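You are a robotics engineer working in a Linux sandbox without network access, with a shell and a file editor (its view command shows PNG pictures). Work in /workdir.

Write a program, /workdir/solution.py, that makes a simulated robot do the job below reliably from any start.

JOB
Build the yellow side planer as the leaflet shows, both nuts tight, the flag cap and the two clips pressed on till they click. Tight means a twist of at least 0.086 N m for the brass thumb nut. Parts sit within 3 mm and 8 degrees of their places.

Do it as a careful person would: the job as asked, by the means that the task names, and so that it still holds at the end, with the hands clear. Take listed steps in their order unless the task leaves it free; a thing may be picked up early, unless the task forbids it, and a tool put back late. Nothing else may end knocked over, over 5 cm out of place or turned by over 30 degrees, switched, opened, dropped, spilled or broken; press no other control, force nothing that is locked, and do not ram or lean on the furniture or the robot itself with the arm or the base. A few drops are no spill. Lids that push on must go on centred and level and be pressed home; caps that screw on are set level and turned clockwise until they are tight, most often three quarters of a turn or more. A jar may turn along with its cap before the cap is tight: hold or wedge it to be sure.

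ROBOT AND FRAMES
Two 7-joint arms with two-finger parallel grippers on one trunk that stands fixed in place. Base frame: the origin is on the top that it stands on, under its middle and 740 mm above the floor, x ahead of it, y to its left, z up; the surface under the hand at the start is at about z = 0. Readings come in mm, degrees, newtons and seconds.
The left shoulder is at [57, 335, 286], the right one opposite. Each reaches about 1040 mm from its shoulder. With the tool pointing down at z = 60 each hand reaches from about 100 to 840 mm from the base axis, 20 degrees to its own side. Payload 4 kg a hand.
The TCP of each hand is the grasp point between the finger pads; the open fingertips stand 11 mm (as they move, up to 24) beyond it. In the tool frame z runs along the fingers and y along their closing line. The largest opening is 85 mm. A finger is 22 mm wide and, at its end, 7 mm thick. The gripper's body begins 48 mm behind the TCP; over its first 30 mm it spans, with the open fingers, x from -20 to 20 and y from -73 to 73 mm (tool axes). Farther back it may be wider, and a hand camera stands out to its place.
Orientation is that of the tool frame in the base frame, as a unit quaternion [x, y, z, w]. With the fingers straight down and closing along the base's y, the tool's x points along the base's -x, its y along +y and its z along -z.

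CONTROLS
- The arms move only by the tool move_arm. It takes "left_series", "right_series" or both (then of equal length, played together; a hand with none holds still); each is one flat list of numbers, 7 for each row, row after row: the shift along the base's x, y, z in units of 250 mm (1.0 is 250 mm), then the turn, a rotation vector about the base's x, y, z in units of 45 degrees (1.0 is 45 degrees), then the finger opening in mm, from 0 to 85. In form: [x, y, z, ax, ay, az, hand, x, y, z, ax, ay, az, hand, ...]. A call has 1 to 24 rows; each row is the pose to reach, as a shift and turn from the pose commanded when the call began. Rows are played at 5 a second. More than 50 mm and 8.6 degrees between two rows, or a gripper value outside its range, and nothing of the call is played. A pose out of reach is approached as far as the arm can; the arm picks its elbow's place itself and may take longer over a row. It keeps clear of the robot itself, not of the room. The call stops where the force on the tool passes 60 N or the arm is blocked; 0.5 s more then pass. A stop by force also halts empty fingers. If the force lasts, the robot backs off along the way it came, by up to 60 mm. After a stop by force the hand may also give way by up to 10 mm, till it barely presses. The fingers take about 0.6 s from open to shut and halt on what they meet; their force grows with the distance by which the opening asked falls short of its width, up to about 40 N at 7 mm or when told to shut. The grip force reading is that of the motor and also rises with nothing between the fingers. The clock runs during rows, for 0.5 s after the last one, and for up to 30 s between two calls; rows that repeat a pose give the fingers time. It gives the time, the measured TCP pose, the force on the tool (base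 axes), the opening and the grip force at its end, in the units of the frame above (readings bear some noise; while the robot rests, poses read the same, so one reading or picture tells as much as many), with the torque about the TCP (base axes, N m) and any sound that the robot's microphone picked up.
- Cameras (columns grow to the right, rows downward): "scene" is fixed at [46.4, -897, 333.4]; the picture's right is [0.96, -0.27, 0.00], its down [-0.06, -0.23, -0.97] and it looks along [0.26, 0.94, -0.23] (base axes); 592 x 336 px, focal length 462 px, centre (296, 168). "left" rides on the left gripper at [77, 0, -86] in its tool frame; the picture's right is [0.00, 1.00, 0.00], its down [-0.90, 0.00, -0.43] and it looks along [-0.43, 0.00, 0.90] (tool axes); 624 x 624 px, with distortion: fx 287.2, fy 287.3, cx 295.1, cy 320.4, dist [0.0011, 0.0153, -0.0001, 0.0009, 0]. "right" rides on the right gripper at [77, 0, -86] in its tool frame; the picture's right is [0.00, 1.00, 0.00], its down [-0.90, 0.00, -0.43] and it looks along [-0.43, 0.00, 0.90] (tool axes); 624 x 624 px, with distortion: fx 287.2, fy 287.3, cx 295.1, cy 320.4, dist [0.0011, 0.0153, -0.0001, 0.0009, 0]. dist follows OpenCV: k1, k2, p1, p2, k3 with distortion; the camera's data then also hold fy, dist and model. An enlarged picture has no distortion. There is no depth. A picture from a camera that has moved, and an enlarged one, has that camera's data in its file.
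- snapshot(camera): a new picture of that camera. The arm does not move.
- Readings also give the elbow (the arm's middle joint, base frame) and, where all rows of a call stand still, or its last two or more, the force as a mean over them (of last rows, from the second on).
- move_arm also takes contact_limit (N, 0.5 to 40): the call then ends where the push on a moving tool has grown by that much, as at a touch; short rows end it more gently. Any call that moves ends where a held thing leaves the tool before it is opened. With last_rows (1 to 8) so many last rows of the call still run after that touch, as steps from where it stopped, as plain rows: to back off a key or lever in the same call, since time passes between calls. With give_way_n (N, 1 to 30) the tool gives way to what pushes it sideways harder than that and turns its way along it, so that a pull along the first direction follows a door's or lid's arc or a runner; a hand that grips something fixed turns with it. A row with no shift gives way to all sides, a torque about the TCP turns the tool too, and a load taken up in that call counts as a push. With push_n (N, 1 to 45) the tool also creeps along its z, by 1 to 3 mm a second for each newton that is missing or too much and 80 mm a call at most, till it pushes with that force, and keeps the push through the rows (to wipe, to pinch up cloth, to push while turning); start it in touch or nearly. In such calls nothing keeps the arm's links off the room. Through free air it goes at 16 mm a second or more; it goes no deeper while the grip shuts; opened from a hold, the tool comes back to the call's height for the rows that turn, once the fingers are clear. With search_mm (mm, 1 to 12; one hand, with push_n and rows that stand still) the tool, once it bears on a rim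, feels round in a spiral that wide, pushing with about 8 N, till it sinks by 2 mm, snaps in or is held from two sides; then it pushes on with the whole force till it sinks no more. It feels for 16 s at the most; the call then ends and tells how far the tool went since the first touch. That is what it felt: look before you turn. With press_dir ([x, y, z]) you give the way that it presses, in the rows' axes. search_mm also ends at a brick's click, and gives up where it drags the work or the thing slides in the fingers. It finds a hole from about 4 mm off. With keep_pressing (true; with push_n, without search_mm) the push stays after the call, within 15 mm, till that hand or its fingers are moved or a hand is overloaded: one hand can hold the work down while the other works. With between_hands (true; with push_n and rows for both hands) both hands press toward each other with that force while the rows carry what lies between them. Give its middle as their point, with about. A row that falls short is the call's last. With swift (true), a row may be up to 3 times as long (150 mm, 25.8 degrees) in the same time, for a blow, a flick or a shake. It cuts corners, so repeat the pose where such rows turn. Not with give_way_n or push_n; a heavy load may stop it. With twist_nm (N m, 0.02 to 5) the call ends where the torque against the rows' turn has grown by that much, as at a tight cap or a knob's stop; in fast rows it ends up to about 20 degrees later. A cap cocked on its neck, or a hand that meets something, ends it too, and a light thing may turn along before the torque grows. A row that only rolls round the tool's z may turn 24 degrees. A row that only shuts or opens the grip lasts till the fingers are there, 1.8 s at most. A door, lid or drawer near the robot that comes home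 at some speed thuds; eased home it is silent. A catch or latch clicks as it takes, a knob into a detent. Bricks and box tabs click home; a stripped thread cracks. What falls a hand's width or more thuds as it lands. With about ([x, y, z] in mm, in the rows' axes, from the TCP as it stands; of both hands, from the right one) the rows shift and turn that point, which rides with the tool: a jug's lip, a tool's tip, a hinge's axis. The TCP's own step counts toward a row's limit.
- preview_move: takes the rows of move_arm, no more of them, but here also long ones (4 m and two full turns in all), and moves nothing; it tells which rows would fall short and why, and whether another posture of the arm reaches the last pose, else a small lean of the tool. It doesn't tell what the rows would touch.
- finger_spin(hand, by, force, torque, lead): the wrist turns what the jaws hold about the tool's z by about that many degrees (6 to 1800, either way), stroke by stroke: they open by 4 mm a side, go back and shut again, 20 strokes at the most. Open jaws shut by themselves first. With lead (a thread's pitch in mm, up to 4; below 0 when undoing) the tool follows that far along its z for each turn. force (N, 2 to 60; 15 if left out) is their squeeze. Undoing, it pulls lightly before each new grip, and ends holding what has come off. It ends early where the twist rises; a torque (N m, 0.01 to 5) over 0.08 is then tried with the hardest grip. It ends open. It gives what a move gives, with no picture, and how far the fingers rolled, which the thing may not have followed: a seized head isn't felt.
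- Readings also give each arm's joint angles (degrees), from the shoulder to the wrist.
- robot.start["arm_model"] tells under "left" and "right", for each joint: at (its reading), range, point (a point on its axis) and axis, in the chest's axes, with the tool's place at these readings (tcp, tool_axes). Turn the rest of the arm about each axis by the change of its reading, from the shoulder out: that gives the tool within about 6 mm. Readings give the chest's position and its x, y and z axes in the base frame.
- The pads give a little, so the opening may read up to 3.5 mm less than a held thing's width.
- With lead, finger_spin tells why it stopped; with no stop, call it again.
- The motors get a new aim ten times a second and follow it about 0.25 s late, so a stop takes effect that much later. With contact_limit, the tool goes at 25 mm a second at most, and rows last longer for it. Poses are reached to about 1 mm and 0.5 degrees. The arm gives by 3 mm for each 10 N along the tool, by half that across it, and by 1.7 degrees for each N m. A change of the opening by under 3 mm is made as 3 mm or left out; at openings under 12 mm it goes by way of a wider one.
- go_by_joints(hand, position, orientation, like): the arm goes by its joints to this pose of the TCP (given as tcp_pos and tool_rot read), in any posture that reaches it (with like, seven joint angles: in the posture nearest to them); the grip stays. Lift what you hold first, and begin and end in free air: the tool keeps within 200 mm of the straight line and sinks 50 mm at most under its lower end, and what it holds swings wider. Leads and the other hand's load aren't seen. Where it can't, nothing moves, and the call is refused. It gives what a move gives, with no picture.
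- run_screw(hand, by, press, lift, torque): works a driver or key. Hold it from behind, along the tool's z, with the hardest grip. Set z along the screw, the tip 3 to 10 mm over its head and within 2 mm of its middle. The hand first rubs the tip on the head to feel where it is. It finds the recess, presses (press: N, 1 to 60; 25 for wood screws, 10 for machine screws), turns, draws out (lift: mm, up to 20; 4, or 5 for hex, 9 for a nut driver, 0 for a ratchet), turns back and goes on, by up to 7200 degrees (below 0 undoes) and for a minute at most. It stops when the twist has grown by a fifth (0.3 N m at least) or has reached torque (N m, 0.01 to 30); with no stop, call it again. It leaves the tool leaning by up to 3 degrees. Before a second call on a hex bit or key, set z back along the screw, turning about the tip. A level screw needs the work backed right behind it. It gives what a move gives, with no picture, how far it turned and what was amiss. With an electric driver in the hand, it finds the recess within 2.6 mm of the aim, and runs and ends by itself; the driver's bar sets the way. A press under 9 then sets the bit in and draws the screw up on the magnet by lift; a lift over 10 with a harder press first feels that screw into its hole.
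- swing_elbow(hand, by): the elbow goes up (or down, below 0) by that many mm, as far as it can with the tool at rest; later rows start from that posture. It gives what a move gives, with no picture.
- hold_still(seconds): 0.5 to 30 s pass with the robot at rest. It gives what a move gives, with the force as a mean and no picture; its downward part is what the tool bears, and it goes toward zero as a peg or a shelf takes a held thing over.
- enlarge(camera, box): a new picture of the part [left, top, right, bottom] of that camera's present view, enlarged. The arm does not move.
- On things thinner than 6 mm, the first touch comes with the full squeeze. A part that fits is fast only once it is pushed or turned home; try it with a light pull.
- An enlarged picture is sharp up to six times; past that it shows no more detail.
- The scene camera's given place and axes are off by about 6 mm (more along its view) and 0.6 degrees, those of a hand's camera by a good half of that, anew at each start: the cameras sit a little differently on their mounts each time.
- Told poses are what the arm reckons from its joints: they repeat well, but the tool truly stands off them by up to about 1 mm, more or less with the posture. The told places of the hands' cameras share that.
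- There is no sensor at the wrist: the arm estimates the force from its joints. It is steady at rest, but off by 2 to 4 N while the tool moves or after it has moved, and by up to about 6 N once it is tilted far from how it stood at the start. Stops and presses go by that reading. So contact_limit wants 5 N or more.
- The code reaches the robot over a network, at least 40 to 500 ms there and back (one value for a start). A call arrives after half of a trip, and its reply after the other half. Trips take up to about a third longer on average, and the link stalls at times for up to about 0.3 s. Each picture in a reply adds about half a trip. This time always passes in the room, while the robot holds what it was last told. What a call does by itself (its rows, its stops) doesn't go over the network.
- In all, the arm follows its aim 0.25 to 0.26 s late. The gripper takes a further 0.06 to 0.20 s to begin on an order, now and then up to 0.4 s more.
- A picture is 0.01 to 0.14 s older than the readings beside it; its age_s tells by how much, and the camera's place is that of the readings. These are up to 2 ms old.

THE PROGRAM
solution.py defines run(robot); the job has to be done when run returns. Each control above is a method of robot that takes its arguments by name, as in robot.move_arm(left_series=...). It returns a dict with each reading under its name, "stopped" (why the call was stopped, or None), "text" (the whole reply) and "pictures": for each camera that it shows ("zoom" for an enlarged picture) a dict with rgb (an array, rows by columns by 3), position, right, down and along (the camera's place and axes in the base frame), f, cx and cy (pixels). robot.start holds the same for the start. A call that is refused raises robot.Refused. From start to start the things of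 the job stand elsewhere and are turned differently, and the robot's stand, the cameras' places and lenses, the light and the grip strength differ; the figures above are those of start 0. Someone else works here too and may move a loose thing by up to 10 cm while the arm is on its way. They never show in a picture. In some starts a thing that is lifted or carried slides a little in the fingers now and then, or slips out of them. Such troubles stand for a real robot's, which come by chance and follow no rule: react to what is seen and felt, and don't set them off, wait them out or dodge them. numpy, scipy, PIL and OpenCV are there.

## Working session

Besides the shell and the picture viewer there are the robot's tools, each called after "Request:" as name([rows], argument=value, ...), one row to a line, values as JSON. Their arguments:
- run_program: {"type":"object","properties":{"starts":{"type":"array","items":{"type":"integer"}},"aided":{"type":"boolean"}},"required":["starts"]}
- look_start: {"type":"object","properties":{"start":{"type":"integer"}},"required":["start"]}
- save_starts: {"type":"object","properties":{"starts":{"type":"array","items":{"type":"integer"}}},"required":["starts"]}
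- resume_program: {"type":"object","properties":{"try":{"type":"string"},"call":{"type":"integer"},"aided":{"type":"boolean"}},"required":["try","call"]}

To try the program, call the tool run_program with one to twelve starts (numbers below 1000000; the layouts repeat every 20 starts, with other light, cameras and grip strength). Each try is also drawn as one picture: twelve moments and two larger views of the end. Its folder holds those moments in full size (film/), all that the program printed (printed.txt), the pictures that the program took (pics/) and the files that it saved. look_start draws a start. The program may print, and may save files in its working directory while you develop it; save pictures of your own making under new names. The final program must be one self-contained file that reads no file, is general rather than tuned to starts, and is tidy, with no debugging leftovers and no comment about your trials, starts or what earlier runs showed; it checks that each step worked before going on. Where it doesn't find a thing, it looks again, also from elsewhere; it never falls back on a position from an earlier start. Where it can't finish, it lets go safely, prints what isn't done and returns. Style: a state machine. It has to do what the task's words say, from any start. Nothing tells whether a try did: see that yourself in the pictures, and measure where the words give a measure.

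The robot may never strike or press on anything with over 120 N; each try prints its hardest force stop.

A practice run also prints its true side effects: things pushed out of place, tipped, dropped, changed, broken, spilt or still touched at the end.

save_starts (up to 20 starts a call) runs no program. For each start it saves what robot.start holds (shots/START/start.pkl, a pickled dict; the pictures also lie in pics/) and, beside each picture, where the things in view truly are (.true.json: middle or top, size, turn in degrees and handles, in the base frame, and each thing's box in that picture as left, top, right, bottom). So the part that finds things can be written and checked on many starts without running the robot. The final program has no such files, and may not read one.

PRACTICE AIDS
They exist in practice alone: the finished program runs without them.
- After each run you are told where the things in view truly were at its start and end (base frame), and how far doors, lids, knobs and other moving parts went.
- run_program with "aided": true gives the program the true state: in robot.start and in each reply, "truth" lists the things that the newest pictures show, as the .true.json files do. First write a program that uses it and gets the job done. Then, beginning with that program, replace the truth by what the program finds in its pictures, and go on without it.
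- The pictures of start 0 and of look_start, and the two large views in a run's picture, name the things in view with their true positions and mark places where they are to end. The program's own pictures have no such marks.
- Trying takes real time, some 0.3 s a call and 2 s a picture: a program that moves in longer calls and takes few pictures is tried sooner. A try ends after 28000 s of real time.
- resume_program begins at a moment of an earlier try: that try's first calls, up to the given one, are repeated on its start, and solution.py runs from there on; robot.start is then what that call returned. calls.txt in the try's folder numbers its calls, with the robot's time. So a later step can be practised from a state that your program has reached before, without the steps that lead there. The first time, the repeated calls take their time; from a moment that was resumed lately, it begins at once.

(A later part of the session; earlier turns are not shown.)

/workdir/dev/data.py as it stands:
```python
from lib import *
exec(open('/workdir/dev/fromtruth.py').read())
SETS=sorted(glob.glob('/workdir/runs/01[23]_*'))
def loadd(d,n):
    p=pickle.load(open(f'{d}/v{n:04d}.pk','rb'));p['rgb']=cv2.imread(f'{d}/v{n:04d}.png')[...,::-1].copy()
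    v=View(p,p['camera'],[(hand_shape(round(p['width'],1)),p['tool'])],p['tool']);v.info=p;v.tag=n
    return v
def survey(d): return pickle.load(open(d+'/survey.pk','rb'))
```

```bash
cd /workdir; cat dev/debug.py dev/dbg2.py dev/rp.py dev/sm.py dev/build.py
```

```text
# ======== dev only
import pickle, time, traceback
np.set_printoptions(precision=1, suppress=True, linewidth=200)
DBG = dict(n=0, pic=0, fit=0, on=True)
_call = Link.call
STD = ('left_', 'right_', 'chest', 'time', 'left joints', 'right joints')
def _logged(self, control, **kw):
    DBG['n'] += 1; t0 = time.time()
    r = _call(self, control, **kw)
    h = kw.get('hand') or kw.get('camera') or ('left' if 'left_series' in kw else 'right')
    if 'left_tcp_pos' in r:
        opt = {k: v for k, v in kw.items() if k not in ('left_series', 'right_series', 'hand', 'position', 'orientation', 'like')}
        extra = [l for l in r['text'].split('\n') if l and not l.startswith(STD)]
        rows = len(kw.get(h + '_series', [])) // 7
        print(f"  #{DBG['n']} t{r['time']:.0f} {control[:6]}{rows or ''} {h[0]} {opt or ''} p{np.array(r[h+'_tcp_pos'])} F{np.array(r[h+'_ft_force'])} M{r[h+'_moment']} w{r[h+'_grip_width']} g{r[h+'_finger_force']}",
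              (f"dq{np.array(r[h+'_joint angles'])-kw['like']}" if 'like' in kw else ''), ' | '.join(extra))
    return r
Link.call = _logged
_look = Arm.look
def _look2(self, *a, **k):
    v = _look(self, *a, **k); DBG['pic'] += 1; v.tag = DBG['n']
    cv2.imwrite(f'v{v.tag:04d}.png', v.picture['rgb'][..., ::-1])
    pickle.dump(dict(f=v.f, cx=v.centre[0], cy=v.centre[1], camera=v.camera, tool=v.tool, width=self.width, arm=self.name, joints=self.joints, wood=v.wood), open(f'v{v.tag:04d}.pk', 'wb'))
    return v
Arm.look = _look2
def overlay(view, items, name):
    im = (255 * (view.picture['rgb'][..., ::-1] / 255.) ** .6).astype(np.uint8)
    for sh, T in items:
        P, n, o = edge_points(sh, T, view); u = view.project(apply(T, P))[0]
        for a, oo in zip(u, o): cv2.circle(im, tuple(np.round(a * 8).astype(int)), 8, (0, 0, 255) if oo else (255, 0, 0), -1, cv2.LINE_AA, 3)
    cv2.putText(im, name, (4, 18), 0, .6, (255, 255, 255), 2)
    cv2.imwrite(f'o{view.tag:04d}_{name.split()[0]}.jpg', im)

# ======== dev only: tracing of the job
def _wrap(cls, name, fn):
    orig = getattr(cls, name)
    def w(self, *a, **k):
        t0 = time.process_time(); r = orig(self, *a, **k); fn(self, r, time.process_time() - t0, *a, **k); return r
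    setattr(cls, name, w)
_views = []
_look3 = Arm.look
def _look4(self, *a, **k):
    v = _look3(self, *a, **k); _views[:] = [v]; return v
Arm.look = _look4
def _td(t): return f"{t.kind.name[:10]}{t.middle} up{t.pose[2,:3]}"
def _sd(s): return f"{_td(s.thing)} s{s.support:.2f} f{s.fill:.2f} v{s.seen:.2f} w{s.worth:.2f}{'' if s.sure else ' UNSURE'}"
def _ov(items, name):
    try: overlay(_views[0], items, name)
    except Exception as e: print('overlay', e)
def _identify(self, r, dt, arm, outline, *a, **k):
    print(f"   id#{DBG['n']} {_sd(r)} {dt:.1f}s"); _ov([(r.thing.kind.shape, r.thing.pose)], 'id')
_wrap(Eyes, 'identify', _identify)
_recs = []
_wrap(Patch, 'recognise', lambda self, r, *a, **k: _recs.append(r))
def _confirm(self, r, dt, arm, thing):
    r = _recs[-1]
    print(f"   confirm#{DBG['n']} {_sd(r)} d{step_between(thing.pose, r.thing.pose)}"); _ov([(r.thing.kind.shape, r.thing.pose)], 'pre')
_wrap(Eyes, 'confirm', _confirm)
def _inhand(self, r, dt, arm, kind, held):
    print(f"   inhand#{DBG['n']} d{step_between(held, r.pose)} s{r.support:.2f} n{r.count} w{arm.width} {dt:.1f}s"); _ov([(_fits[-1][0], _views[0].tool @ r.pose)], 'hand')
_wrap(Eyes, 'in_hand', _inhand)
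_fit = fit_shape; _fits = []
def fit_shape(shape, expected, view, *a, **k):
    r = _fit(shape, expected, view, *a, **k); _fits.append((shape, expected, r)); del _fits[:-4]; return r
def _base(self, r, dt, *a, **k):
    sh, e, f = _fits[-2]; print(f"   base#{DBG['n']} d{step_between(e, f.pose)} s{f.support:.2f}/{_fits[-1][2].support:.2f} n{f.count}"); _ov([(sh, f.pose)], 'base')
_wrap(Eyes, 'base', _base)
def _atseat(self, r, dt, arm, kind, seat, *a, **k):
    ok, r = r, _fits[-1][2]
    print(f"   seat#{DBG['n']} {'' if ok else 'BAD '}{kind.name[:10]} d{step_between(seat, r.pose)} s{r.support:.2f} n{r.count}"); _ov([(kind.shape, r.pose)], 'seat')
_wrap(Eyes, 'at_seat', _atseat)
_wrap(Eyes, 'calibrate', lambda self, r, dt, arm: print('   cal', arm.name, step_between(arm.NOMINAL_MOUNT, arm.mount), r[:3, 3], f'yaw {yaw_of(r):.2f} s{_fits[-2][2].support:.2f} {_fits[-1][2].support:.2f}'))
_wrap(Eyes, 'survey', lambda self, r, dt: print('   surveyed; missing', {k.name: n for k, n in self.unfound().items()}, 'clutter', len(self.world.clutter)))
def _chosen(self, p, dt, things, step, barred):
    if not p: print('== NO PLAN', step.kind.name, f'{dt:.0f}s'); return
    print(f"== {_td(p.thing)} {p.arm.name[0]} c{p.cost:.1f} lean {lean(p.thing.pose @ p.grip.taking):.0f}/{lean(p.goal.pose @ p.grip.tool):.0f} w{p.grip.width:.0f}/{p.opening:.0f} g{p.grip.cost:.1f}",
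          '' if p.goal.step else f'VIA {p.goal.pose[:3,3]} up{p.goal.pose[2,:3]}', 'skew' if np.abs(p.grip.tool - p.grip.taking).max() > .01 else '', f'{dt:.0f}s')
_wrap(Planner, 'choose', _chosen)
_wrap(Arm, 'feel', lambda self, r, dt, goal, *a, **k: print(f"   feel#{DBG['n']} {'hit' if r else 'free'} d{step_between(goal, self.tool)} F{self.reading('ft_force')}"))
_KS = PARTS + [HULL]
def _save(job, state):
    w, p = job.world, job.plan
    th = lambda t: (_KS.index(t.kind), t.pose)
    d = dict(state=state, arms=[(a.mount, a.wood, a.offset, a.aim, a.opening) for a in job.arms], board=w.board, hull=w.hull and w.hull.pose,
             seats={STEPS.index(s): T for s, T in w.seats.items()}, loose=[th(t) for t in w.loose], clutter=[p_.corners for p_ in w.clutter],
             held=job.held, seat=job.seat, calibrated=job.calibrated, n=DBG['n'], inspected=[(s and STEPS.index(s), n) for s, n in job.inspections.items()],
             plan=p and (job.arms.index(p.arm), th(p.thing), w.loose.index(p.thing) if p.thing in w.loose else None, (p.grip.tool, p.grip.taking, p.grip.width), (p.goal.pose, p.goal.step and STEPS.index(p.goal.step)), p.opening, p.joints))
    pickle.dump(d, open(f"s{DBG['n']:04d}_{state}.pk", 'wb'))
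def _load(job, d):
    w = job.world; th = lambda e: Thing(_KS[e[0]], e[1])
    for a, e in zip(job.arms, d['arms']): a.mount, a.wood, a.offset, a.aim, a.opening = e
    w.seats = {STEPS[k]: T for k, T in d['seats'].items()}; w.set_board(d['board']); w.set_hull(d['hull'])
    w.loose = [th(e) for e in d['loose']]; w.clutter = [Pillar(c) for c in d['clutter']]
    job.held, job.seat, job.calibrated = d['held'], d['seat'], d['calibrated']; DBG['n'] = d['n']; job.inspections.update({s if s is None else STEPS[s]: n for s, n in d['inspected']})
    if d['plan']:
        a, t, k, g, go, o, j = d['plan']
        job.plan = Plan(job.arms[a], th(t) if k is None else w.loose[k], Grip(*g), Goal(go[0], None if go[1] is None else STEPS[go[1]]), o, j, 0)
    return State[d['state']]
def _stated(name):
    orig = getattr(Job, name.lower())
    def w(self):
        _save(self, name); print(f"[{name} #{DBG['n']} t{self.link.readings['time']:.0f}]"); return orig(self)
    setattr(Job, name.lower(), w)
for _s in State:
    if _s is not State.END: _stated(_s.name)
RESUME = None; PATIENCE = 4
def run(robot):
    import builtins, sys, io
    log = open('log.txt', 'w'); real = sys.stdout; sys.stdout = log
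    t0 = time.time()
    try:
        if RESUME:
            s0 = pickle.load(open(RESUME.rsplit('/', 1)[0] + '/start0.pk', 'rb'))
            robot.start.update(s0)
            job = Job(robot); job.run(_load(job, pickle.load(open(RESUME, 'rb'))))
        else:
            pickle.dump({k: robot.start[k] for k in ('arm_model', 'pictures', 'chest position')}, open('start0.pk', 'wb'))
            Job(robot).run()
    except Exception:
        traceback.print_exc(file=log)
    finally:
        sys.stdout = real; log.close()
    import re
    L = open('log.txt').read().split('\n')
    for l in L:
        if re.match(r'[A-Z_]+: |Not done|The planer|\w*Error|== NO', l): print(l[:160])
    print(f"calls {DBG['n']} pics {DBG['pic']} real {time.time() - t0:.0f}s cpu {time.process_time():.0f}s")
# offline replay of saved states and views
from data import *
import time,types,re
_src=open('/workdir/dev/dbg2.py').read(); _KS=PARTS+[HULL]; DBG={}
exec(_src[_src.index('def _load'):_src.index('def _stated')])
def rundir(r): return glob.glob(f'/workdir/runs/{r}')[0]
def setarm(arm,tool,joints,width):
    R=arm.link.readings; R[arm.name+'_tcp_pos']=tool[:3,3]-arm.offset; R[arm.name+'_tool_rot']=Rotation.from_matrix(tool[:3,:3]).as_quat()
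    R[arm.name+'_joint angles']=joints; R[arm.name+'_grip_width']=width
def job_at(r,n,state='*'):
    d=rundir(r); s0=pickle.load(open(d+'/start0.pk','rb'))
    for h in ('left','right'): s0.update({h+'_tcp_pos':[0,0,0],h+'_tool_rot':[0,1,0,0],h+'_grip_width':85,h+'_joint angles':[0]*7,h+'_finger_force':30})
    job=Job(types.SimpleNamespace(start=s0)); f=[f for f in sorted(glob.glob(f'{d}/s[0-9]*_{state}.pk'),key=os.path.getmtime) if int(f.split('/')[-1][1:5])<=n][-1]
    job.state=_load(job,pickle.load(open(f,'rb'))); job.dir=d
    return job
def use_view(job,n):
    v=loadd(job.dir,n); v.wood=v.info['wood']; arm=job.arms[v.info['arm']=='right']; setarm(arm,v.tool,v.info['joints'],v.info['width'])
    base=list(v.screens)
    def look(*a,**k): v.screens=list(base); return v
    arm.look=look; return arm,v
def loglines(r): return open(rundir(r)+'/log.txt').read().split('\n')
# dev/sm.py run : only the remarkable lines of each log
import sys,glob,re
for d in sorted(sum([glob.glob(f'/workdir/runs/{a}*') for a in sys.argv[1:] if a[0]!='-'],[])):
    print('#####',d.split('/')[-1]); plan=''; shown=True
    for l in open(d+'/log.txt').read().split('\n'):
        l=re.sub(r'; the commanded pose.*','',l); out=False
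        if l.startswith('== '):
            plan=l; shown=False; m=re.search(r' c([\d.]+) ',l); out='VIA' in l or 'NO PLAN' in l or 'skew' in l or '-p' in sys.argv
            if out: print(l[:170]); shown=True
            continue
        s=re.search(r' s([01]\.\d\d)',l); s=float(s.group(1)) if s else 1
        dd=re.search(r' d\[([^\]]*)\]',l); dd=[float(x) for x in dd.group(1).split()] if dd else [0]*6
        if re.match(r'[A-Z_]+: |Not done|The planer|\w*Error|Traceback|  File|\[SET_ASIDE',l): out=True
        elif 'surveyed' in l: out='missing {}' not in l
        elif l.startswith('   confirm'): out='UNSURE' in l or s<.62 or max(map(abs,dd[:3]))>5
        elif l.startswith('   inhand'): out=s<.75 or max(map(abs,dd[:3]))>1.5 or max(map(abs,dd[3:]))>3
        elif l.startswith('   base'): out=max(s,float(l.split('/')[1][:4]))<.88 or int(l.split(' n')[-1])<70
        elif l.startswith('   seat'): out='BAD' in l or s<.75 or max(map(abs,dd[:2]))>1.5 or abs(dd[2])>2.8
        elif 'search_mm' in l: l=l.split(' p[')[0][:14]+' SEARCH '+l.split('since the first touch:')[-1][:110]; out=True
        elif l.startswith('  #'): out=bool(re.search(r'heard: (?!snap)|left the tool|short|reach|blocked|passed|cracks',l)); l=re.sub(r' F\[.* w',' w',l)
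        if out:
            if not shown: print(plan[:150]); shown=True
            print(l[:210])
import sys,glob
s=''.join(open(f).read() for f in sorted(glob.glob('/workdir/src/*.py')))
for f in sys.argv[1:]: s+='\n'+open(f'/workdir/dev/{f}.py').read()
open('/workdir/solution.py','w').write(s); compile(s,'s','exec'); print(s.count('\n'),'lines')
```

```bash
cd /workdir && python3 dev/sm.py 019 | cut -c1-200
```

```text
##### 019_start0
== short foam[335.9 299.   27. ] up[ 0. -0.  1.] l c0.7 lean 0/0 w49/61 g0.4   1s
   inhand#161 d[ -1.8   0.   -1.5   0.  -13.7  -0.1] s0.96 n127 w43.1 0.5s
   inhand#164 d[-0.1 -0.2 -0.6 -0.2 -9.1 -0.1] s0.80 n127 w43.1 0.5s
== cover[448.1 209.9  33.3] up[0. 0. 1.] l c0.9 lean 0/0 w10/22 g0.0   0s
   confirm#184 cover[447.4 210.6  32.8] up[ 0. -0.  1.] s0.98 f0.26 v0.99 w1.46 UNSURE d[-0.6  0.8 -0.5  0.3 -0.1 -0. ]
APPROACH: the cover is not where it was seen
   surveyed; missing {'cover': 1} clutter 1
== thumb nut[ 211.4 -124.2   24.3] up[-0. -0.  1.] l c0.3 lean 0/0 w18/30 g0.2   1s
   base#379 d[ 1.8  0.5  1.4 -0.1  0.1  0.2] s0.71/0.71 n148
   seat#380 thumb nut d[-1.2 -0.5  2.3  0.9 -1.2  0. ] s0.73 n131
== red clip[213.5 -38.5  24.9] up[-1.  0. -0.] r c3.6 lean 30/60 w15/27 g0.2   0s
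  #445 t1274 m SEARCH  [-0.4, 0.0, -6.7] | stopped in row 1 (right hand): it sank and bears again, or is held from two sides
== blue clip[ 283.3 -398.    25.1] up[-1.  0. -0.] r c3.9 lean 32/60 w15/33 g0.2   0s
[SET_ASIDE #466 t1315]
== blue clip[434.8 200.3  25.9] up[-1.  0.  0.] r c3.9 lean 30/60 w15/27 g0.2   0s
[SET_ASIDE #479 t1331]
== blue clip[434.8 200.3  25.9] up[-1.  0.  0.] r c3.9 lean 30/60 w15/27 g0.2   0s
[SET_ASIDE #492 t1348]
== blue clip[434.8 200.3  25.9] up[-1.  0.  0.] r c3.9 lean 30/60 w15/27 g0.2   0s
[SET_ASIDE #505 t1365]
== blue clip[434.8 200.3  25.9] up[-1.  0.  0.] r c3.9 lean 30/60 w15/27 g0.2   0s
[SET_ASIDE #518 t1381]
Not done: blue clip
##### 019_start21
== short foam[334.9 348.7  27. ] up[ 0. -0.  1.] l c0.7 lean 0/0 w49/61 g0.4   1s
   inhand#173 d[ -3.4  -0.   -2.3  -0.2 -19.4   0.1] s0.95 n129 w42.0 0.5s
   inhand#176 d[-0.2 -0.1 -1.  -0.2 -7.6 -0. ] s0.80 n128 w42.0 0.5s
   inhand#179 d[ 0.3 -0.2 -2.  -0.1 -1.9 -0.1] s0.88 n149 w42.0 0.5s
== NO PLAN thumb nut 13s
CHOOSE: the thumb nut lies where no hand can take it
== NO PLAN thumb nut 13s
CHOOSE: the thumb nut lies where no hand can take it
== NO PLAN thumb nut 12s
CHOOSE: the thumb nut lies where no hand can take it
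== NO PLAN thumb nut 13s
CHOOSE: the thumb nut lies where no hand can take it
== NO PLAN thumb nut 13s
CHOOSE: the thumb nut lies where no hand can take it
Not done: thumb nut, flag, flag cap, red clip, blue clip
##### 019_start24
   surveyed; missing {'flag': 1} clutter 1
== slug[151.2 217.1   9. ] up[ 0. -0.  1.] r c0.5 lean 0/0 w15/27 g0.0   2s
   inhand#114 d[ 1.7 -0.1  0.1  0.4  1.2  0. ] s0.95 n117 w14.9 0.5s
== long foam [333.7 180.5  26.9] up[-0.  0.  1.] l c0.9 lean 0/0 w49/61 g0.0   1s
  #151 t398 move_a1 l  p[335.3 180.4  50.9] w44.9 g2.8  stopped in row 1 (left hand): the held thing left the tool
== short foam[333.3 299.9  27. ] up[ 0. -0.  1.] l c0.7 lean 0/0 w49/61 g0.4   1s
   inhand#177 d[ -3.   -0.   -2.2  -0.6 -17.6  -0.8] s0.93 n137 w43.9 0.5s
   inhand#180 d[ 0.3  0.1 -1.2 -0.7 -8.4  0.6] s0.80 n167 w43.7 0.5s
   inhand#183 d[ 0.  -0.2 -2.   0.4 -2.3 -0.1] s0.86 n151 w43.7 0.5s
== thumb nut[ 392.2 -239.2   34.9] up[-1. -0. -0.] l c6.0 lean 38/53 w18/30 g0.2 VIA [449.3 275.2  18. ] up[0. 0. 1.]  2s
   confirm#308 thumb nut[ 393.8 -239.3   32.2] up[ 0. -0.  1.] s0.49 f0.77 v1.00 w1.59 UNSURE d[  -4.6   -1.    -9.   125.    21.6 -125.1]
APPROACH: the thumb nut is not where it was seen
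   surveyed; missing {'flag': 1} clutter 1
== thumb nut[ 224.6 -164.1   24.3] up[-0. -0.  1.] l c0.5 lean 0/0 w18/30 g0.2   1s
  #365 t1008 m SEARCH  [-0.3, 3.4, -0.3] | stopped in row 1 (left hand): it sank and bears again, or is held from two sides
CHOOSE: no flag is to be seen
== flag[ 377.2 -293.1   29.8] up[-0. -0.  1.] r c0.6 lean 1/0 w16/28 g0.2   0s
   confirm#434 flag[ 376.8 -291.8   29.2] up[-0. -0.  1.] s0.92 f0.18 v1.00 w1.28 UNSURE d[-0.3  1.3 -0.2  0.3 -0.1 -0.1]
APPROACH: the flag is not where it was seen
   surveyed; missing {'flag': 1} clutter 1
== blue clip[ 184.2 -394.3    7.5] up[ 0.  1. -0.] r c3.7 lean 28/30 w14/26 g0.9 VIA [452.4 189.8  25.9] up[0. 1. 0.]  1s
[SET_ASIDE #549 t1639]
== blue clip[434.3 200.2  26. ] up[0. 1. 0.] r c4.8 lean 30/60 w14/26 g0.9   0s
The planer is built.
##### 019_start25
== slug[384.8 281.9  27. ] up[-0. -0.  1.] l c0.1 lean 0/0 w15/27 g0.0   4s
  #67 t247 mov SEARCH  [-0.2, 3.9, -0.7]
RELEASE: the left arm was stopped: it fell short
== slug[242.9 318.6  27. ] up[ 0. -0.  1.] l c0.9 lean 20/20 w15/27 g0.0   2s
   inhand#129 d[-0.8  0.   1.8  0.1  1.1 -0. ] s0.89 n136 w14.8 0.6s
== long foam [258.6 196.9  27.1] up[0. 0. 1.] l c1.3 lean 10/10 w49/61 g0.0   1s
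   inhand#173 d[-2.6  0.3 -1.8  0.2 -5.6  0.6] s0.90 n306 w43.2 0.7s
  #178 t466 move_a3 l {'contact_limit': 8.0} p[342.2 -26.4  59.6] w43.2 g2.9  stopped in row 3 (left hand): the held thing left the tool
   inhand#179 d[ 0.5 -0.1  1.  -0.2 -5.   0.3] s0.84 n260 w43.2 0.7s
   seat#182 BAD long foam  d[ 0.2 -0.1  5.  -5.1  0.6 -0.2] s0.85 n306
RELEASE: the long foam float is not on its seat
== long foam [342.4 -31.   34.9] up[-0.   0.1  1. ] l c1.6 lean 5/0 w49/57 g0.0   0s
   inhand#209 d[ 0.8 -0.  -1.4  0.2 -4.7 -0. ] s0.95 n279 w43.9 0.6s
== short foam[152.2 185.2   9.1] up[0. 0. 1.] r c1.0 lean 0/0 w49/61 g0.4   1s
  #221 t579 move_a4 r  p[162.1 186.8  41.5] w43.9 g2.6  stopped in row 2 (right hand): the held thing left the tool
GRASP: the right arm was stopped: stopped in row 2 (right hand): the held thing left the tool
== thumb nut[183.4 -94.4   6.3] up[-0.  0.  1.] l c0.3 lean 0/0 w18/30 g0.2   1s
   base#370 d[ 0.1 -1.3 -0.3  0.1 -0.1 -0.1] s0.85/0.76 n169
== blue clip[ 149.8 -337.8    8. ] up[-1.   0.1 -0. ] l c5.2 lean 17/10 w42/54 g2.2 VIA [424.7 216.4  25.9] up[-1.  0.  0.]  1s
   confirm#490 blue clip[ 161.3 -340.2    7.5] up[-1.   0.1 -0. ] s0.12 f0.01 v1.00 w0.19 UNSURE d[ -2.1  22.7  -0.1  -0.7   0.9 -86.5]
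APPROACH: the blue clip is not where it was seen
== blue clip[ 147.8 -422.2    7.5] up[-1.   0.1 -0. ] r c3.1 lean 28/30 w15/33 g0.2 VIA [424.7 216.4  25.9] up[-1.  0.  0.]  1s
[SET_ASIDE #510 t1416]
   inhand#511 d[-1.7 -0.1  1.5 -0.4 -1.5 -0.3] s0.92 n151 w15.8 0.7s
== blue clip[435.1 234.5  25.9] up[-1.  0.  0.] l c3.3 lean 30/60 w15/27 g0.2   0s
   base#528 d[-0.6  0.8 -0.9  0.  -0.   0. ] s0.84/0.84 n145
The planer is built.
```

```bash
cd /workdir && cat dev/t_carry.py dev/t_np.py dev/t_plan.py dev/ed.py dev/exp8.py dev/lg.sh dev/m.py
```

```text
from rp import *
import sys
n=int(sys.argv[2]); job=job_at(sys.argv[1],n-1,'CARRY'); arm,v=use_view(job,n); pl=job.planner; plan=job.plan
g0=plan.grip; grip=job.look_in_hand()
for g in (g0,grip):
    others=job.world.pillars(without=plan.thing); tool=plan.goal.pose@g.tool
    print('room',[hand_room(others,tool,g.width+gap) for gap in (0,8)],pl.place_cost(plan.thing,g,plan.goal),lean(tool))
    print('carriage',pl.carriage(arm,arm.joints,arm.aim,plan.thing,g,plan.goal) is not None, arm.joints, arm.chain.follow(plan.joints,raised(plan.thing.pose@g0.taking,LIFT),3))
    P,need=hand_probes(round(g.width+8)); P=apply(tool,P)
    gaps=np.array([p.gap(P)-need for p in others]); i,j=np.unravel_index(gaps.argmin(),gaps.shape); print(gaps.min(),others[i].low,others[i].high,hand_probes(round(g.width+8))[0][j])
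def glide(self, arm, joints, poses, pillars):
    worst=[99,99,0]
    for k, goal in enumerate(poses):
        before, joints = joints, arm.chain.follow(joints, goal)
        sp=np.minimum(joints-arm.chain.limits[:,0],arm.chain.limits[:,1]-joints)
        worst=[min(worst[0],sp.min()),min(worst[1],self.leeway(arm,joints)),max(worst[2],np.abs(joints-before).max())]
        if np.abs(joints - before).max() > 22 or arm.chain.strain(joints) == np.inf or ((len(poses) - 1 - k) % 2 == 0 and not self.fits(arm, joints, pillars)):
            print('  fail',k,len(poses),joints.round(0),np.round(worst,1),self.fits(arm,joints,pillars)); return None
    print('  ok',len(poses),joints.round(0),np.round(worst,1)); return joints
Planner.glide=glide
for g in (g0,grip): print(pl.carriage(arm,arm.joints,arm.aim,plan.thing,g,plan.goal) is not None)
print([j.round(0) for j in pl.postures(arm,plan.goal.pose@grip.tool,job.world.pillars())]); print(arm.chain.limits.T)
from rp import *
import sys
job=job_at(sys.argv[1],int(sys.argv[2]),'CHOOSE'); w=job.world; step=w.todo[0]
for t in w.loose: print(t.kind.name,t.middle.round(1),t.pose[2,:3].round(2))
cnt=collections.Counter()
for nm in ('reach_pick','clear_pick','stand_at_pick','clear_place','confirm'):
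    def mkw(nm,o):
        def f(self,*a): cnt[nm]+=1; return o(self,*a)
        return f
    setattr(Search,nm,mkw(nm,getattr(Search,nm)))
_r=Search.run
def run_(self):
    cnt.clear(); t=time.time(); p=_r(self)
    if self.dearest>6: print(len(self.goals),self.cramped,dict(cnt),self.failures.total(),p and (p.arm.name,round(p.cost,1),lean(p.thing.pose@p.grip.taking),lean(p.goal.pose@p.grip.tool)),f'{time.time()-t:.1f}s')
    return p
Search.run=run_
p=job.planner.choose([t for t in w.loose if t.kind is step.kind],step,[])
from lib import *
exec(open('dev/fromtruth.py').read())
from truth import truth
import time
class R:
    Refused=Exception
def setup(n):
    r=R();r.start=pickle.load(open(f'shots/{n}/start.pkl','rb'));link=Link(r);arms=[Arm(link,h) for h in('left','right')]
    th=[x for x in map(thing_of,[t for t in truth(n) if 'yaw' in t]) if x]
    if n==10:
        t=[t for t in th if t.kind is BLUE_CLIP][0];th.remove(t);th.append(Thing(BLUE_CLIP,shift(199,-363,7.5)@turn(EZ,-12)@turn(EX,-90)@shift(z=-21)))
    c=[t for t in truth(n) if t['name']=='strike flag'][0]['centre']
    w=World();w.set_board(shift(round(c[0]-47,-1),c[1]+254,18));w.loose=[x for x in th if x.kind is not HULL]
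    return w,arms,Planner(w,arms)
def desc(p):
    pick=p.thing.pose@p.grip.taking;e=PP.place_cost(p.thing,p.grip,p.goal)[1]
    return f"{p.arm.name[0]} c{p.cost:.1f} l{lean(pick):.0f}/{lean(p.goal.pose@p.grip.tool):.0f} w{p.grip.width:.0f}/{p.opening:.0f}"+(f" e{e:.0f}" if e else '')+(' skew' if np.abs(p.grip.tool-p.grip.taking).max()>.01 else '')+f" g{p.grip.cost:.1f}"
def play(w,P,n):
    global PP;PP=P;out=[]
    for st in STEPS:
        t0=time.time();c=[t for t in w.loose if t.kind is st.kind];via=''
        for hop in range(4):
            if not c: break
            ok=[x for x in (Search(P,t,P.seats(st)).run() for t in c) if x] if len(c)>1 else []
            p=min(ok,key=lambda p:p.cost) if ok else next(filter(None,(P.plan(t,st,[]) for t in c)),None)
            if not p: out.append(f'**{st.kind.name[:6]} NONE {via} {c[0].middle.round()} {time.time()-t0:.0f}s**');w.loose.remove(c[0]);break
            w.loose.remove(p.thing)
            if p.goal.step:
                if p.cost>2.5 or via or time.time()-t0>5: out.append(f"{st.kind.name[:6]}:{via}{desc(p)} {time.time()-t0:.0f}s")
                break
            via+=f'VIA[{p.thing.middle.round()[:2]} {desc(p)}] ';c=[Thing(st.kind,p.goal.pose)];w.loose+=c
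        else: out.append(f'**{st.kind.name[:6]} LOOP {via}**');w.loose.remove(c[0])
        w.build_in(st,w.seat(st))
    print(n,'\n   '.join(out),flush=True)
if __name__=='__main__':
  for n in map(int,sys.argv[1:]):
    w,arms,P=setup(n);play(w,P,n)
def sub(f,a,b):
    f='/workdir/'+f;s=open(f).read(); assert s.count(a)==1,(f,a,s.count(a)); open(f,'w').write(s.replace(a,b))
def between(f,a,b,new):
    """replace from the start of a up to (not including) b"""
    f='/workdir/'+f;s=open(f).read(); assert s.count(a)==1,(f,a,s.count(a)); i=s.index(a);j=s.index(b,i+len(a)) if b else len(s); open(f,'w').write(s[:i]+new+s[j:])
RESUME='/workdir/runs/017_start24/s0110_INSERT.pk'
def _insert(self):
    plan, world = self.plan, self.world
    arm, kind, step = plan.arm, plan.thing.kind, plan.goal.step
    hull = self.look_at_base(); grip = self.look_in_hand()
    plan.goal.pose = world.seat(step, plan.goal.pose)
    self.seat = hull @ inv(world.hull.pose) @ plan.goal.pose
    for mode, off in [('f', (1, 0)), ('f', (-1, 0)), ('f', (0, 1)), ('f', (0, -1)), ('f', (1.6, 0)), ('f', (0, 1.6)), ('s', (2, 0)), ('s', (0, -3)), ('s', (-2.5, 2.5)), ('s', (0, 0))]:
        place = shift(*off) @ self.seat @ grip.tool
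        print('----', mode, off)
        arm.move(raised(place, kind.engages + HOVER), raised(place, kind.engages + 4), step=8)
        arm.feel(raised(place, -kind.overshoot), TOUCH)
        if mode == 'f' and arm.tool[2, 3] - place[2, 3] > 3: arm.feel(raised(place, -6), 20)
        if mode == 's':
            r = arm.play([arm.aim], push_n=12, search_mm=4, press_dir=[0, 0, -1]); print('   after', step_between(place, arm.tool), r['text'][-400:].replace('\n', ' | '))
        arm.move(raised(arm.aim, 14), step=8)
        grip = self.look_in_hand()
    return State.END
Job.insert = _insert
#!/bin/bash
# dev/lg.sh 014_start0 [all]
f=$(ls -d /workdir/runs/$1*)/log.txt
if [ -z "$2" ]; then sed 's/; the commanded pose.*//' $f | grep -v -E '^  #[0-9]+ .* g[0-9.]+ (dq\[.*\])? ?( ?stopped in row [0-9]+ \([a-z]+ hand\): the force on the tool changed by as much as was asked)?$' | cut -c1-260; else sed 's/; the commanded pose.*//' $f | cut -c1-300; fi
import sys,glob,cv2,numpy as np
# dev/m.py size cols run:n,n,n run:n ...   (overlay if there is one, else the plain view); r suffix = raw
size,cols=int(sys.argv[1]),int(sys.argv[2]);ims=[]
for a in sys.argv[3:]:
    r,ns=a.split(':');d=glob.glob(f'/workdir/runs/{r}')[0]
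    for n in ns.split(','):
        raw=n.endswith('r');n=int(n.rstrip('r'));o=[] if raw else sorted(glob.glob(f'{d}/o{n:04d}_*'))
        im=cv2.imread(o[0] if o else f'{d}/v{n:04d}.png')
        if not o: im=(255*(im/255.)**.6).astype('u1')
        im=cv2.resize(im,(size,size),interpolation=cv2.INTER_AREA);cv2.putText(im,f'{d.split("start")[-1]}:{n}',(4,size-6),0,.5,(255,255,255),1);ims.append(im)
while len(ims)%cols: ims.append(ims[0]*0)
cv2.imwrite('/workdir/v/m.jpg',np.vstack([np.hstack(ims[k:k+cols]) for k in range(0,len(ims),cols)]),[1,88])
```

```bash
cd /workdir && dev/lg.sh 019_start0 all | sed -n '/== red clip/,/SET_ASIDE #479/p' | cut -c1-200 | head -70; python3 dev/t_carry.py 019_start0 463
```

```text
== red clip[213.5 -38.5  24.9] up[-1.  0. -0.] r c3.6 lean 30/60 w15/27 g0.2   0s
[APPROACH #427 t1231]
  #428 t1234 move_a3 l  p[336.6 -58.5 215.8] F[-0.4 -0.7  0.8] M[0.08, -0.16, -0.09] w21.7 g0.1  
  #429 t1238 go_by_ l  p[342.1 432.2 524.8] F[ 1.6  0.1 -0.6] M[-0.02, 0.14, 0.15] w21.7 g0.1 dq[ 0.7  0.1  1.  -0.3 -0.2  0.4  0.3] 
  #430 t1246 go_by_ r  p[219.1 -35.5 216.9] F[ 1.4  1.  -2.7] M[-0.07, 0.4, -0.06] w24.8 g0.0 dq[-0.6  0.3 -1.5 -0.3  0.8  0.4 -1.2] 
  #431 t1248 move_a5 r  p[219.2 -36.  101. ] F[ 1.8  1.1 -1. ] M[-0.25, 0.38, 0.01] w27.6 g0.0  
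   confirm#432 red clip[214.1 -38.6  24.8] up[-1.  0. -0.] s0.93 f0.97 v1.00 w2.20 d[ 0.7 -0.2 -0.1 -0.1  0.   0.3]
[GRASP #432 t1248]
  #433 t1250 move_a1 r  p[219.6 -36.1  90.4] F[ 1.   2.1 -2.9] M[-0.42, 0.26, 0.21] w27.6 g0.0  
  #434 t1252 move_a9 r {'contact_limit': 10.0} p[219.9 -35.8  46.3] F[0.2 1.4 0.8] M[-0.29, 0.03, 0.24] w27.6 g0.1  
   feel#434 free d[ 0.1  0.2  0.3  0.1 -0.1  0.2] F[0.2 1.4 0.8]
  #435 t1254 move_a1 r  p[219.9 -36.   46.1] F[0.  1.2 0.8] M[-0.28, 0.02, 0.25] w14.9 g39.9  
  #436 t1255 move_a4 r  p[219.7 -36.   70.9] F[ 2.2  3.1 -1.4] M[-0.25, 0.3, 0.19] w14.9 g39.8  
[CARRY #436 t1255]
   inhand#437 d[-0.3  0.  -0.1 -0.   0.3  0. ] s0.96 n147 w14.9 0.1s
  #438 t1261 move_a24 r  p[ 287.6 -110.   147.8] F[ 0.4  3.1 -0.5] M[-0.52, 0.0, -0.09] w14.9 g40.0  
  #439 t1266 move_a22 r  p[323.3  29.3 147.3] F[-0.6  0.8 -1.6] M[-0.04, -0.3, -0.33] w14.9 g39.5  
[INSERT #439 t1266]
   base#440 d[-1.1 -0.5 -1.7 -0.1  0.2  0.2] s0.95/0.95 n185
   inhand#441 d[-0.   0.  -0.  -0.   0.1  0.1] s0.93 n147 w14.9 0.1s
  #442 t1269 move_a3 r  p[322.3  29.8 133.9] F[-0.3  2.8 -0.3] M[-0.24, 0.02, -0.29] w14.9 g40.2  
  #443 t1270 move_a6 r {'contact_limit': 8.0} p[322.   29.7 129.4] F[-1.3  1.2 -1.1] M[-0.2, -0.08, -0.21] w14.9 g39.8  stopped in row 5 (right hand): the force on the tool changed by as much as was a
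   feel#443 hit d[-0.5  0.6 10.8  0.2  0.2 -0.3] F[-1.3  1.2 -1.1]
   inhand#444 d[-0. -0. -0.  0. -0. -0.] s0.93 n134 w14.9 0.1s
  #445 t1274 move_a1 r {'push_n': 12, 'search_mm': 4, 'press_dir': [0, 0, -1]} p[321.5  29.5 122.9] F[-0.9  2.2  0.9] M[-0.33, 0.01, -0.32] w14.9 g39.8  the right tool went since the first touch: [-0.
   inhand#446 d[ 0. -0. -0.  0. -0. -0.] s0.95 n135 w14.9 0.1s
[PRESS #446 t1274]
  #447 t1276 move_a3 r  p[321.5  29.3 122.7] F[-1.8  1.8  6.3] M[-0.33, -0.08, -0.33] w14.9 g39.6  
  #448 t1277 move_a3 r  p[321.4  29.3 122.5] F[-2.7  1.3 10.4] M[-0.34, -0.13, -0.33] w14.9 g40.0  
  #449 t1279 move_a3 r  p[321.2  29.3 121.9] F[-3.5  0.8 14.5] M[-0.35, -0.19, -0.34] w14.9 g39.7  
  #450 t1280 move_a3 r  p[320.8  29.4 121.2] F[-5.  -0.8 19.7] M[-0.29, -0.03, -0.22] w14.9 g39.7  heard: snap
  #451 t1281 move_a2 r  p[321.1  29.3 121.4] F[-1.9  0.9  4.5] M[-0.21, -0.08, -0.26] w14.9 g40.1  
[RELEASE #451 t1281]
  #452 t1283 move_a1 r  p[321.1  29.3 121.3] F[-0.5  1.6 -0.7] M[-0.3, -0.02, -0.35] w22.9 g0.0  
  #453 t1284 move_a3 r  p[321.6  29.3 165.2] F[-0.1  1.1 -1.7] M[-0.08, 0.04, -0.31] w22.9 g0.2  
   base#454 d[-0.1  0.1 -1.6 -0.   0.2 -0.2] s0.95/0.95 n189
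   seat#455 red clip d[-0.5 -0.1  0.9  0.  -0.6 -0.1] s0.91 n194
[CHOOSE #455 t1284]
== blue clip[ 283.3 -398.    25.1] up[-1.  0. -0.] r c3.9 lean 32/60 w15/33 g0.2   0s
[APPROACH #455 t1284]
  #456 t1286 move_a2 r  p[321.3  29.3 216.9] F[-1.1  3.  -0.9] M[-0.24, -0.17, -0.46] w22.9 g0.1  
  #457 t1295 go_by_ r  p[ 286.8 -391.8  217.5] F[ 1.5  3.4 -1.7] M[-0.51, 0.3, 0.15] w22.9 g0.0 dq[-1.  -0.4 -1.2 -0.4  0.2  0.7 -0.1] 
  #458 t1297 move_a5 r  p[ 286.  -391.9  101.1] F[ 1.4  2.2 -0.5] M[-0.32, 0.2, -0.05] w32.9 g0.1  
   confirm#459 blue clip[ 284.2 -397.5   25.1] up[-1.  0. -0.] s0.90 f0.88 v1.00 w2.18 d[ 1.1  0.4 -0.1  0.  -0.1  0.5]
[GRASP #459 t1297]
  #460 t1299 move_a1 r  p[ 287.1 -391.2   90.8] F[ 2.6  2.5 -2.3] M[-0.59, 0.39, 0.02] w32.9 g0.1  
  #461 t1302 move_a9 r {'contact_limit': 10.0} p[ 286.8 -391.5   46.3] F[ 2.2  1.7 -0.9] M[-0.35, 0.36, -0.01] w32.9 g0.0  
   feel#461 free d[-0.4 -0.3  0.3 -0.   0.3 -0.1] F[ 2.2  1.7 -0.9]
  #462 t1303 move_a1 r  p[ 286.8 -391.5   46.5] F[ 2.3  2.  -0.5] M[-0.35, 0.35, 0.0] w15.2 g39.9  
  #463 t1304 move_a4 r  p[ 287.9 -391.6   71.4] F[ 0.6  2.1 -1.1] M[-0.25, 0.16, -0.06] w15.2 g39.6  
[CARRY #463 t1304]
   inhand#464 d[ 0.3 -0.2  0.4  0.6  0.2 -0.7] s0.96 n150 w15.2 0.1s
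  #465 t1311 move_a24 r  p[489.4 -67.   70.5] F[ 0.9  1.4 -1.1] M[-0.34, 0.05, -0.09] w15.2 g39.9  
  #466 t1315 move_a16 r  p[429.  200.7  61.9] F[-1.6  1.3 -1.1] M[-0.17, -0.13, 0.0] w15.2 g39.9  
[SET_ASIDE #466 t1315]
   inhand#467 d[-0.1 -0.   0.1  0.  -0.   0. ] s0.95 n151 w15.2 0.1s
  #468 t1316 move_a2 r  p[428.6 200.2  53.6] F[ 0.5  0.5 -0.6] M[-0.25, 0.15, 0.02] w15.2 g39.7  
  #469 t1318 move_a3 r {'contact_limit': 6.0} p[428.6 200.9  47.7] F[-1.5  0.2  1.5] M[-0.19, -0.3, -0.04] w15.2 g40.3  
   feel#469 free d[-0.   0.3  2.3  0.  -0.1 -0.1] F[-1.5  0.2  1.5]
  #470 t1319 move_a1 r  p[428.6 200.8  45.1] F[-0.5  0.8 -1.3] M[-0.33, -0.05, -0.1] w22.9 g0.1  
  #471 t1321 move_a3 r  p[428.9 200.   90.5] F[ 0.4  1.2 -2. ] M[-0.26, 0.09, -0.21] w22.9 g0.1  
[CHOOSE #471 t1321]
== blue clip[434.8 200.3  25.9] up[-1.  0.  0.] r c3.9 lean 30/60 w15/27 g0.2   0s
[APPROACH #471 t1321]
  #472 t1322 move_a2 r  p[428.8 199.8 102.1] F[ 0.6  3.  -1.2] M[-0.46, 0.11, -0.23] w26.7 g0.1  
   confirm#473 blue clip[434.9 200.8  25.9] up[-1.  0. -0.] s0.89 f0.89 v1.00 w2.21 d[ 0.2  0.4 -0.1 -0.  -0.1 -0.2]
[GRASP #473 t1322]
  #474 t1324 move_a1 r  p[428.8 200.1  91.4] F[-1.6  0.5 -0.1] M[-0.17, -0.25, -0.01] w26.7 g0.0  
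  #475 t1326 move_a9 r {'contact_limit': 10.0} p[428.9 200.5  47. ] F[-0.8  0.6  0.7] M[-0.09, 0.11, -0.08] w26.7 g0.0  
   feel#475 free d[ 0.2 -0.4 -0.1  0.1 -0.1  0.3] F[-0.8  0.6  0.7]Traceback (most recent call last):
  File "/workdir/dev/t_carry.py", line 3, in <module>
    n=int(sys.argv[2]); job=job_at(sys.argv[1],n-1,'CARRY'); arm,v=use_view(job,n); pl=job.planner; plan=job.plan
                                                                   ~~~~~~~~^^^^^^^
  File "/workdir/dev/rp.py", line 17, in use_view
    v=loadd(job.dir,n); v.wood=v.info['wood']; arm=job.arms[v.info['arm']=='right']; setarm(arm,v.tool,v.info['joints'],v.info['width'])
  File "/workdir/dev/data.py", line 5, in loadd
    p=pickle.load(open(f'{d}/v{n:04d}.pk','rb'));p['rgb']=cv2.imread(f'{d}/v{n:04d}.png')[...,::-1].copy()
                  ~~~~^^^^^^^^^^^^^^^^^^^^^^^^^
FileNotFoundError: [Errno 2] No such file or directory: '/workdir/runs/019_start0/v0463.pk'
```

```bash
cd /workdir && dev/lg.sh 019_start25 all | sed -n '/#60 /,/#75 /p' | cut -c1-330; dev/lg.sh 019_start24 all | sed -n '/#358 /,/#380 /p' | cut -c1-300
```

```text
   inhand#60 d[ 0.6  0.1  0.3 -0.   0.4  0. ] s0.93 n134 w14.8 0.1s
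  #61 t224 move_a20 l  p[298.  -80.1  83.7] F[-2.  -1.3  2.2] M[0.3, -0.25, 0.26] w14.8 g31.1  
[INSERT #61 t224]
   base#62 d[-0.9 -0.1 -0.5  0.   0.1 -0.1] s0.98/0.98 n341
   inhand#63 d[0.1 0.  0.  0.  0.7 0. ] s0.93 n134 w14.8 0.1s
  #64 t226 move_a3 l  p[298.1 -80.5  72.8] F[-0.7 -0.4  1.7] M[0.07, -0.01, 0.34] w14.8 g30.7  
  #65 t228 move_a6 l {'contact_limit': 8.0} p[297.9 -80.6  68.6] F[-0.6  1.4  0.4] M[-0.23, -0.16, 0.22] w14.8 g30.7  stopped in row 5 (left hand): the force on the tool changed by as much as was asked
   feel#65 hit d[-0.5 -0.5 12.2 -0.1 -0.3  0.2] F[-0.6  1.4  0.4]
   inhand#66 d[-0.4 -0.2  0.1 -0.1 -1.2  0. ] s0.91 n135 w14.8 0.1s
  #67 t247 move_a1 l {'push_n': 12, 'search_mm': 4, 'press_dir': [0, 0, -1]} p[298.4 -76.3  58.5] F[-10.1  -3.3   9.4] M[-0.17, -0.48, 0.24] w14.8 g30.8  the left tool went since the first touch: [-0.2, 3.9, -0.7]
   inhand#68 d[-0.1  0.  -0.1 -0.   0.3  0. ] s0.90 n74 w14.8 0.1s
[RELEASE #68 t247]
  #69 t249 move_a1 l  p[298.4 -76.3  58.4] F[-3.1 -0.3  1.1] M[-0.13, -0.63, 0.17] w23.8 g0.2  
  #70 t250 move_a3 l  p[302.  -72.8  98.9] F[-1.8  1.  -1.3] M[-0.11, -0.33, 0.0] w23.8 g0.3  
RELEASE: the left arm was stopped: it fell short
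[RECOVER #70 t250]
[SURVEY #70 t250]
  #71 t252 move_a3 l  p[301.8 -72.8 217.5] F[-1.5 -0.3 -1.3] M[0.0, -0.17, -0.02] w23.8 g0.1  
  #72 t264 go_by_ l  p[284.8 150.1 396. ] F[ 0.  -0.5 -0.7] M[0.05, 0.07, -0.19] w23.8 g0.0 dq[-2.9  0.1 -2.4 -0.4 -0.3  0.4  0.2] 
  #73 t266 move_a2 l  p[284.9 150.1 395.9] F[-1.  -1.  -1.4] M[0.15, -0.05, -0.18] w85.3 g0.0  
   id#75 cover[455.2 254.   33.5] up[ 0. -0.  1.] s0.96 f0.83 v1.00 w2.13 0.5s
   inhand#358 d[ 0.4  0.1  0.2  0.  -0.1  0. ] s0.94 n102 w17.3 0.1s
  #359 t996 move_a8 l  p[ 343.5 -149.2  105.8] F[-1.2  0.7 -1.4] M[-0.12, -0.22, 0.05] w17.3 g39.4  
[INSERT #359 t996]
   base#360 d[-0.2  0.1 -0.9 -0.1 -0.  -0. ] s0.99/0.99 n168
   inhand#361 d[ 0.   0.  -0.1  0.  -0.1  0. ] s0.95 n102 w17.3 0.1s
  #362 t998 move_a3 l  p[ 343.3 -149.6   93.4] F[ 0.2  0.3 -0.4] M[-0.15, 0.09, 0.04] w17.3 g38.8  
  #363 t1000 move_a6 l {'contact_limit': 8.0} p[ 343.3 -149.1   88.3] F[ 0.1  0.  -0.3] M[-0.08, 0.14, 0.06] w17.3 g39.0  stopped in row 5 (left hand): the force on the tool changed by as much as was asked
   feel#363 hit d[ 0.3  0.1 11.   0.  -0.1 -0.1] F[ 0.1  0.  -0.3]
   inhand#364 d[ 0.1 -0.  -0.1  0.  -0.  -0. ] s0.96 n102 w17.3 0.1s
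  #365 t1008 move_a1 l {'push_n': 12, 'search_mm': 4, 'press_dir': [0, 0, -1]} p[ 343.1 -145.7   85. ] F[-1.5 -0.8 -0.4] M[0.0, -0.07, 0.05] w17.3 g39.0  the left tool went since the first touch: [-0.3, 3.4, -0.3] | stopped in row 1 (left hand): it sank and bears again, or is held from two sides
   inhand#366 d[ 0.  -0.  -0.1  0.   0.1 -0. ] s0.96 n102 w17.3 0.1s
[SCREW #366 t1008]
  #367 t1011 move_a4 l  p[ 343.4 -145.9   84.9] F[-0.4 -1.1  1.2] M[-0.05, 0.01, -0.02] w18.0 g17.1  
  #368 t1012 move_a1 l  p[ 343.4 -145.9   84.9] F[ 0.2 -1.2  1.1] M[-0.01, 0.02, -0.01] w24.0 g0.0  
  #369 t1012 move_a1 l  p[ 343.8 -148.4   82.9] F[-0.3 -1.6  0.6] M[0.03, -0.04, 0.04] w24.0 g0.1  
  #370 t1021 move_a24 l  p[ 343.3 -148.9   82.4] F[-1.4 -0.9  1.5] M[0.17, -0.21, 0.07] w23.5 g0.1  
  #371 t1031 move_a24 l  p[ 343.8 -148.    82.1] F[-0.4  0.4 -1.1] M[-0.12, -0.03, 0.05] w23.5 g0.1  
  #372 t1039 move_a24 l  p[ 344.  -148.4   81.7] F[-0.9 -0.1  1.2] M[-0.11, -0.17, 0.07] w24.0 g0.2  
  #373 t1048 move_a24 l  p[ 343.5 -148.3   80.9] F[-1.2  0.6  0.4] M[-0.12, -0.16, -0.03] w23.5 g0.0  
  #374 t1057 move_a24 l  p[ 344.  -148.4   80.7] F[-0.7 -0.2  0.6] M[0.06, -0.07, 0.12] w23.5 g0.1  
  #375 t1066 move_a24 l  p[ 343.3 -148.9   80.1] F[ 1.3 -1.  -0.6] M[0.1, 0.2, 0.01] w24.0 g0.1  
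  #376 t1074 move_a24 l  p[ 344.2 -148.3   79. ] F[ 0.9 -1.3  0. ] M[0.12, 0.17, -0.02] w24.0 g0.0  
  #377 t1084 move_a24 l  p[ 343.9 -148.6   79. ] F[ 0.4 -2.5  1.3] M[0.31, -0.05, -0.03] w24.0 g0.1  
  #378 t1093 move_a24 l  p[ 344.2 -148.5   78.2] F[ 0.9 -0.9 -0.2] M[0.21, 0.22, -0.01] w24.0 g0.2  
  #379 t1102 move_a24 l  p[ 343.8 -148.6   77.9] F[ 0.6 -0.4  0.6] M[0.01, 0.05, 0.03] w23.5 g0.1  
  #380 t1104 move_a10 l  p[ 343.8 -148.8   78.3] F[-0.7 -1.4 -1.4] M[0.07, -0.12, -0.01] w23.5 g0.1  
```

```bash
cd /workdir && grep -h "commanded pose" runs/019_*/log.txt | sed 's/.*stopped in row [0-9]* ([a-z]* hand)//' | sort | uniq -c | sort -rn | cut -c1-400 | head; grep -h "search_mm" runs/01[89]_*/log.txt | cut -c60-500; grep -A1 "search_mm" runs/018_start24/log.txt | grep after | cut -c1-120
```

```text
     33 : the force on the tool changed by as much as was asked; the commanded pose now lies on the row's line, as far along as the tool got
      4 : the held thing left the tool; the commanded pose is now the measured one
      2 : it sank and bears again, or is held from two sides; the commanded pose is now the measured one
_dir': [0, 0, -1]} p[295.1 -27.5  57.3] F[ 0.5 -0.5  0.5] M[-0.12, 0.13, 0.05] w14.9 g38.6  the right tool went since the first touch: [-2.5, -0.7, 0.2] | stopped in row 1 (right hand): it sank and bears again, or is held from two sides; the commanded pose is now the measured one
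_dir': [0, 0, -1]} p[296.3 -28.1  56.8] F[-1.2 -1.4  1.2] M[0.29, -0.25, 0.26] w14.9 g39.0  the right tool went since the first touch: [0.2, 2.0, -9.9] | stopped in row 1 (right hand): it sank and bears again, or is held from two sides; the commanded pose is now the measured one
_dir': [0, 0, -1]} p[295.6 -28.3  57.1] F[ 0.2 -2.   0.4] M[0.26, -0.18, 0.06] w14.9 g38.5  the right tool went since the first touch: [1.6, -4.4, -9.5] | stopped in row 1 (right hand): it sank and bears again, or is held from two sides; the commanded pose is now the measured one
_dir': [0, 0, -1]} p[298.  -29.2  56.7] F[ 0.2 -0.2  1. ] M[0.23, 0.32, 0.22] w14.9 g39.1  the right tool went since the first touch: [1.9, -3.1, -9.5] | stopped in row 1 (right hand): it sank and bears again, or is held from two sides; the commanded pose is now the measured one
s_dir': [0, 0, -1]} p[321.5  29.5 122.9] F[-0.9  2.2  0.9] M[-0.33, 0.01, -0.32] w14.9 g39.8  the right tool went since the first touch: [-0.4, 0.0, -6.7] | stopped in row 1 (right hand): it sank and bears again, or is held from two sides; the commanded pose is now the measured one
s_dir': [0, 0, -1]} p[ 343.1 -145.7   85. ] F[-1.5 -0.8 -0.4] M[0.0, -0.07, 0.05] w17.3 g39.0  the left tool went since the first touch: [-0.3, 3.4, -0.3] | stopped in row 1 (left hand): it sank and bears again, or is held from two sides; the commanded pose is now the measured one
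dir': [0, 0, -1]} p[298.4 -76.3  58.5] F[-10.1  -3.3   9.4] M[-0.17, -0.48, 0.24] w14.8 g30.8  the left tool went since the first touch: [-0.2, 3.9, -0.7]
   after [-3.2 -0.5  0.9 -0.3 -0.8 -0.1] 28.9, -103.0] | right_elbow: [175.0, -133.0, 640.1] | right joints allow a turn
   after [0.  1.9 0.5 0.3 0.9 0.1] , 30.1, -99.7] | right_elbow: [184.0, -137.0, 639.1] | right joints allow a turn abou
   after [ 1.7 -3.7  0.9 -0.1  0.   0.1] 29.5, -100.0] | right_elbow: [180.9, -135.9, 638.9] | right joints allow a turn
   after [ 1.8 -2.1  0.4  0.5  1.   0.3]  29.3, -97.4] | right_elbow: [188.0, -141.9, 639.9] | right joints allow a turn
```

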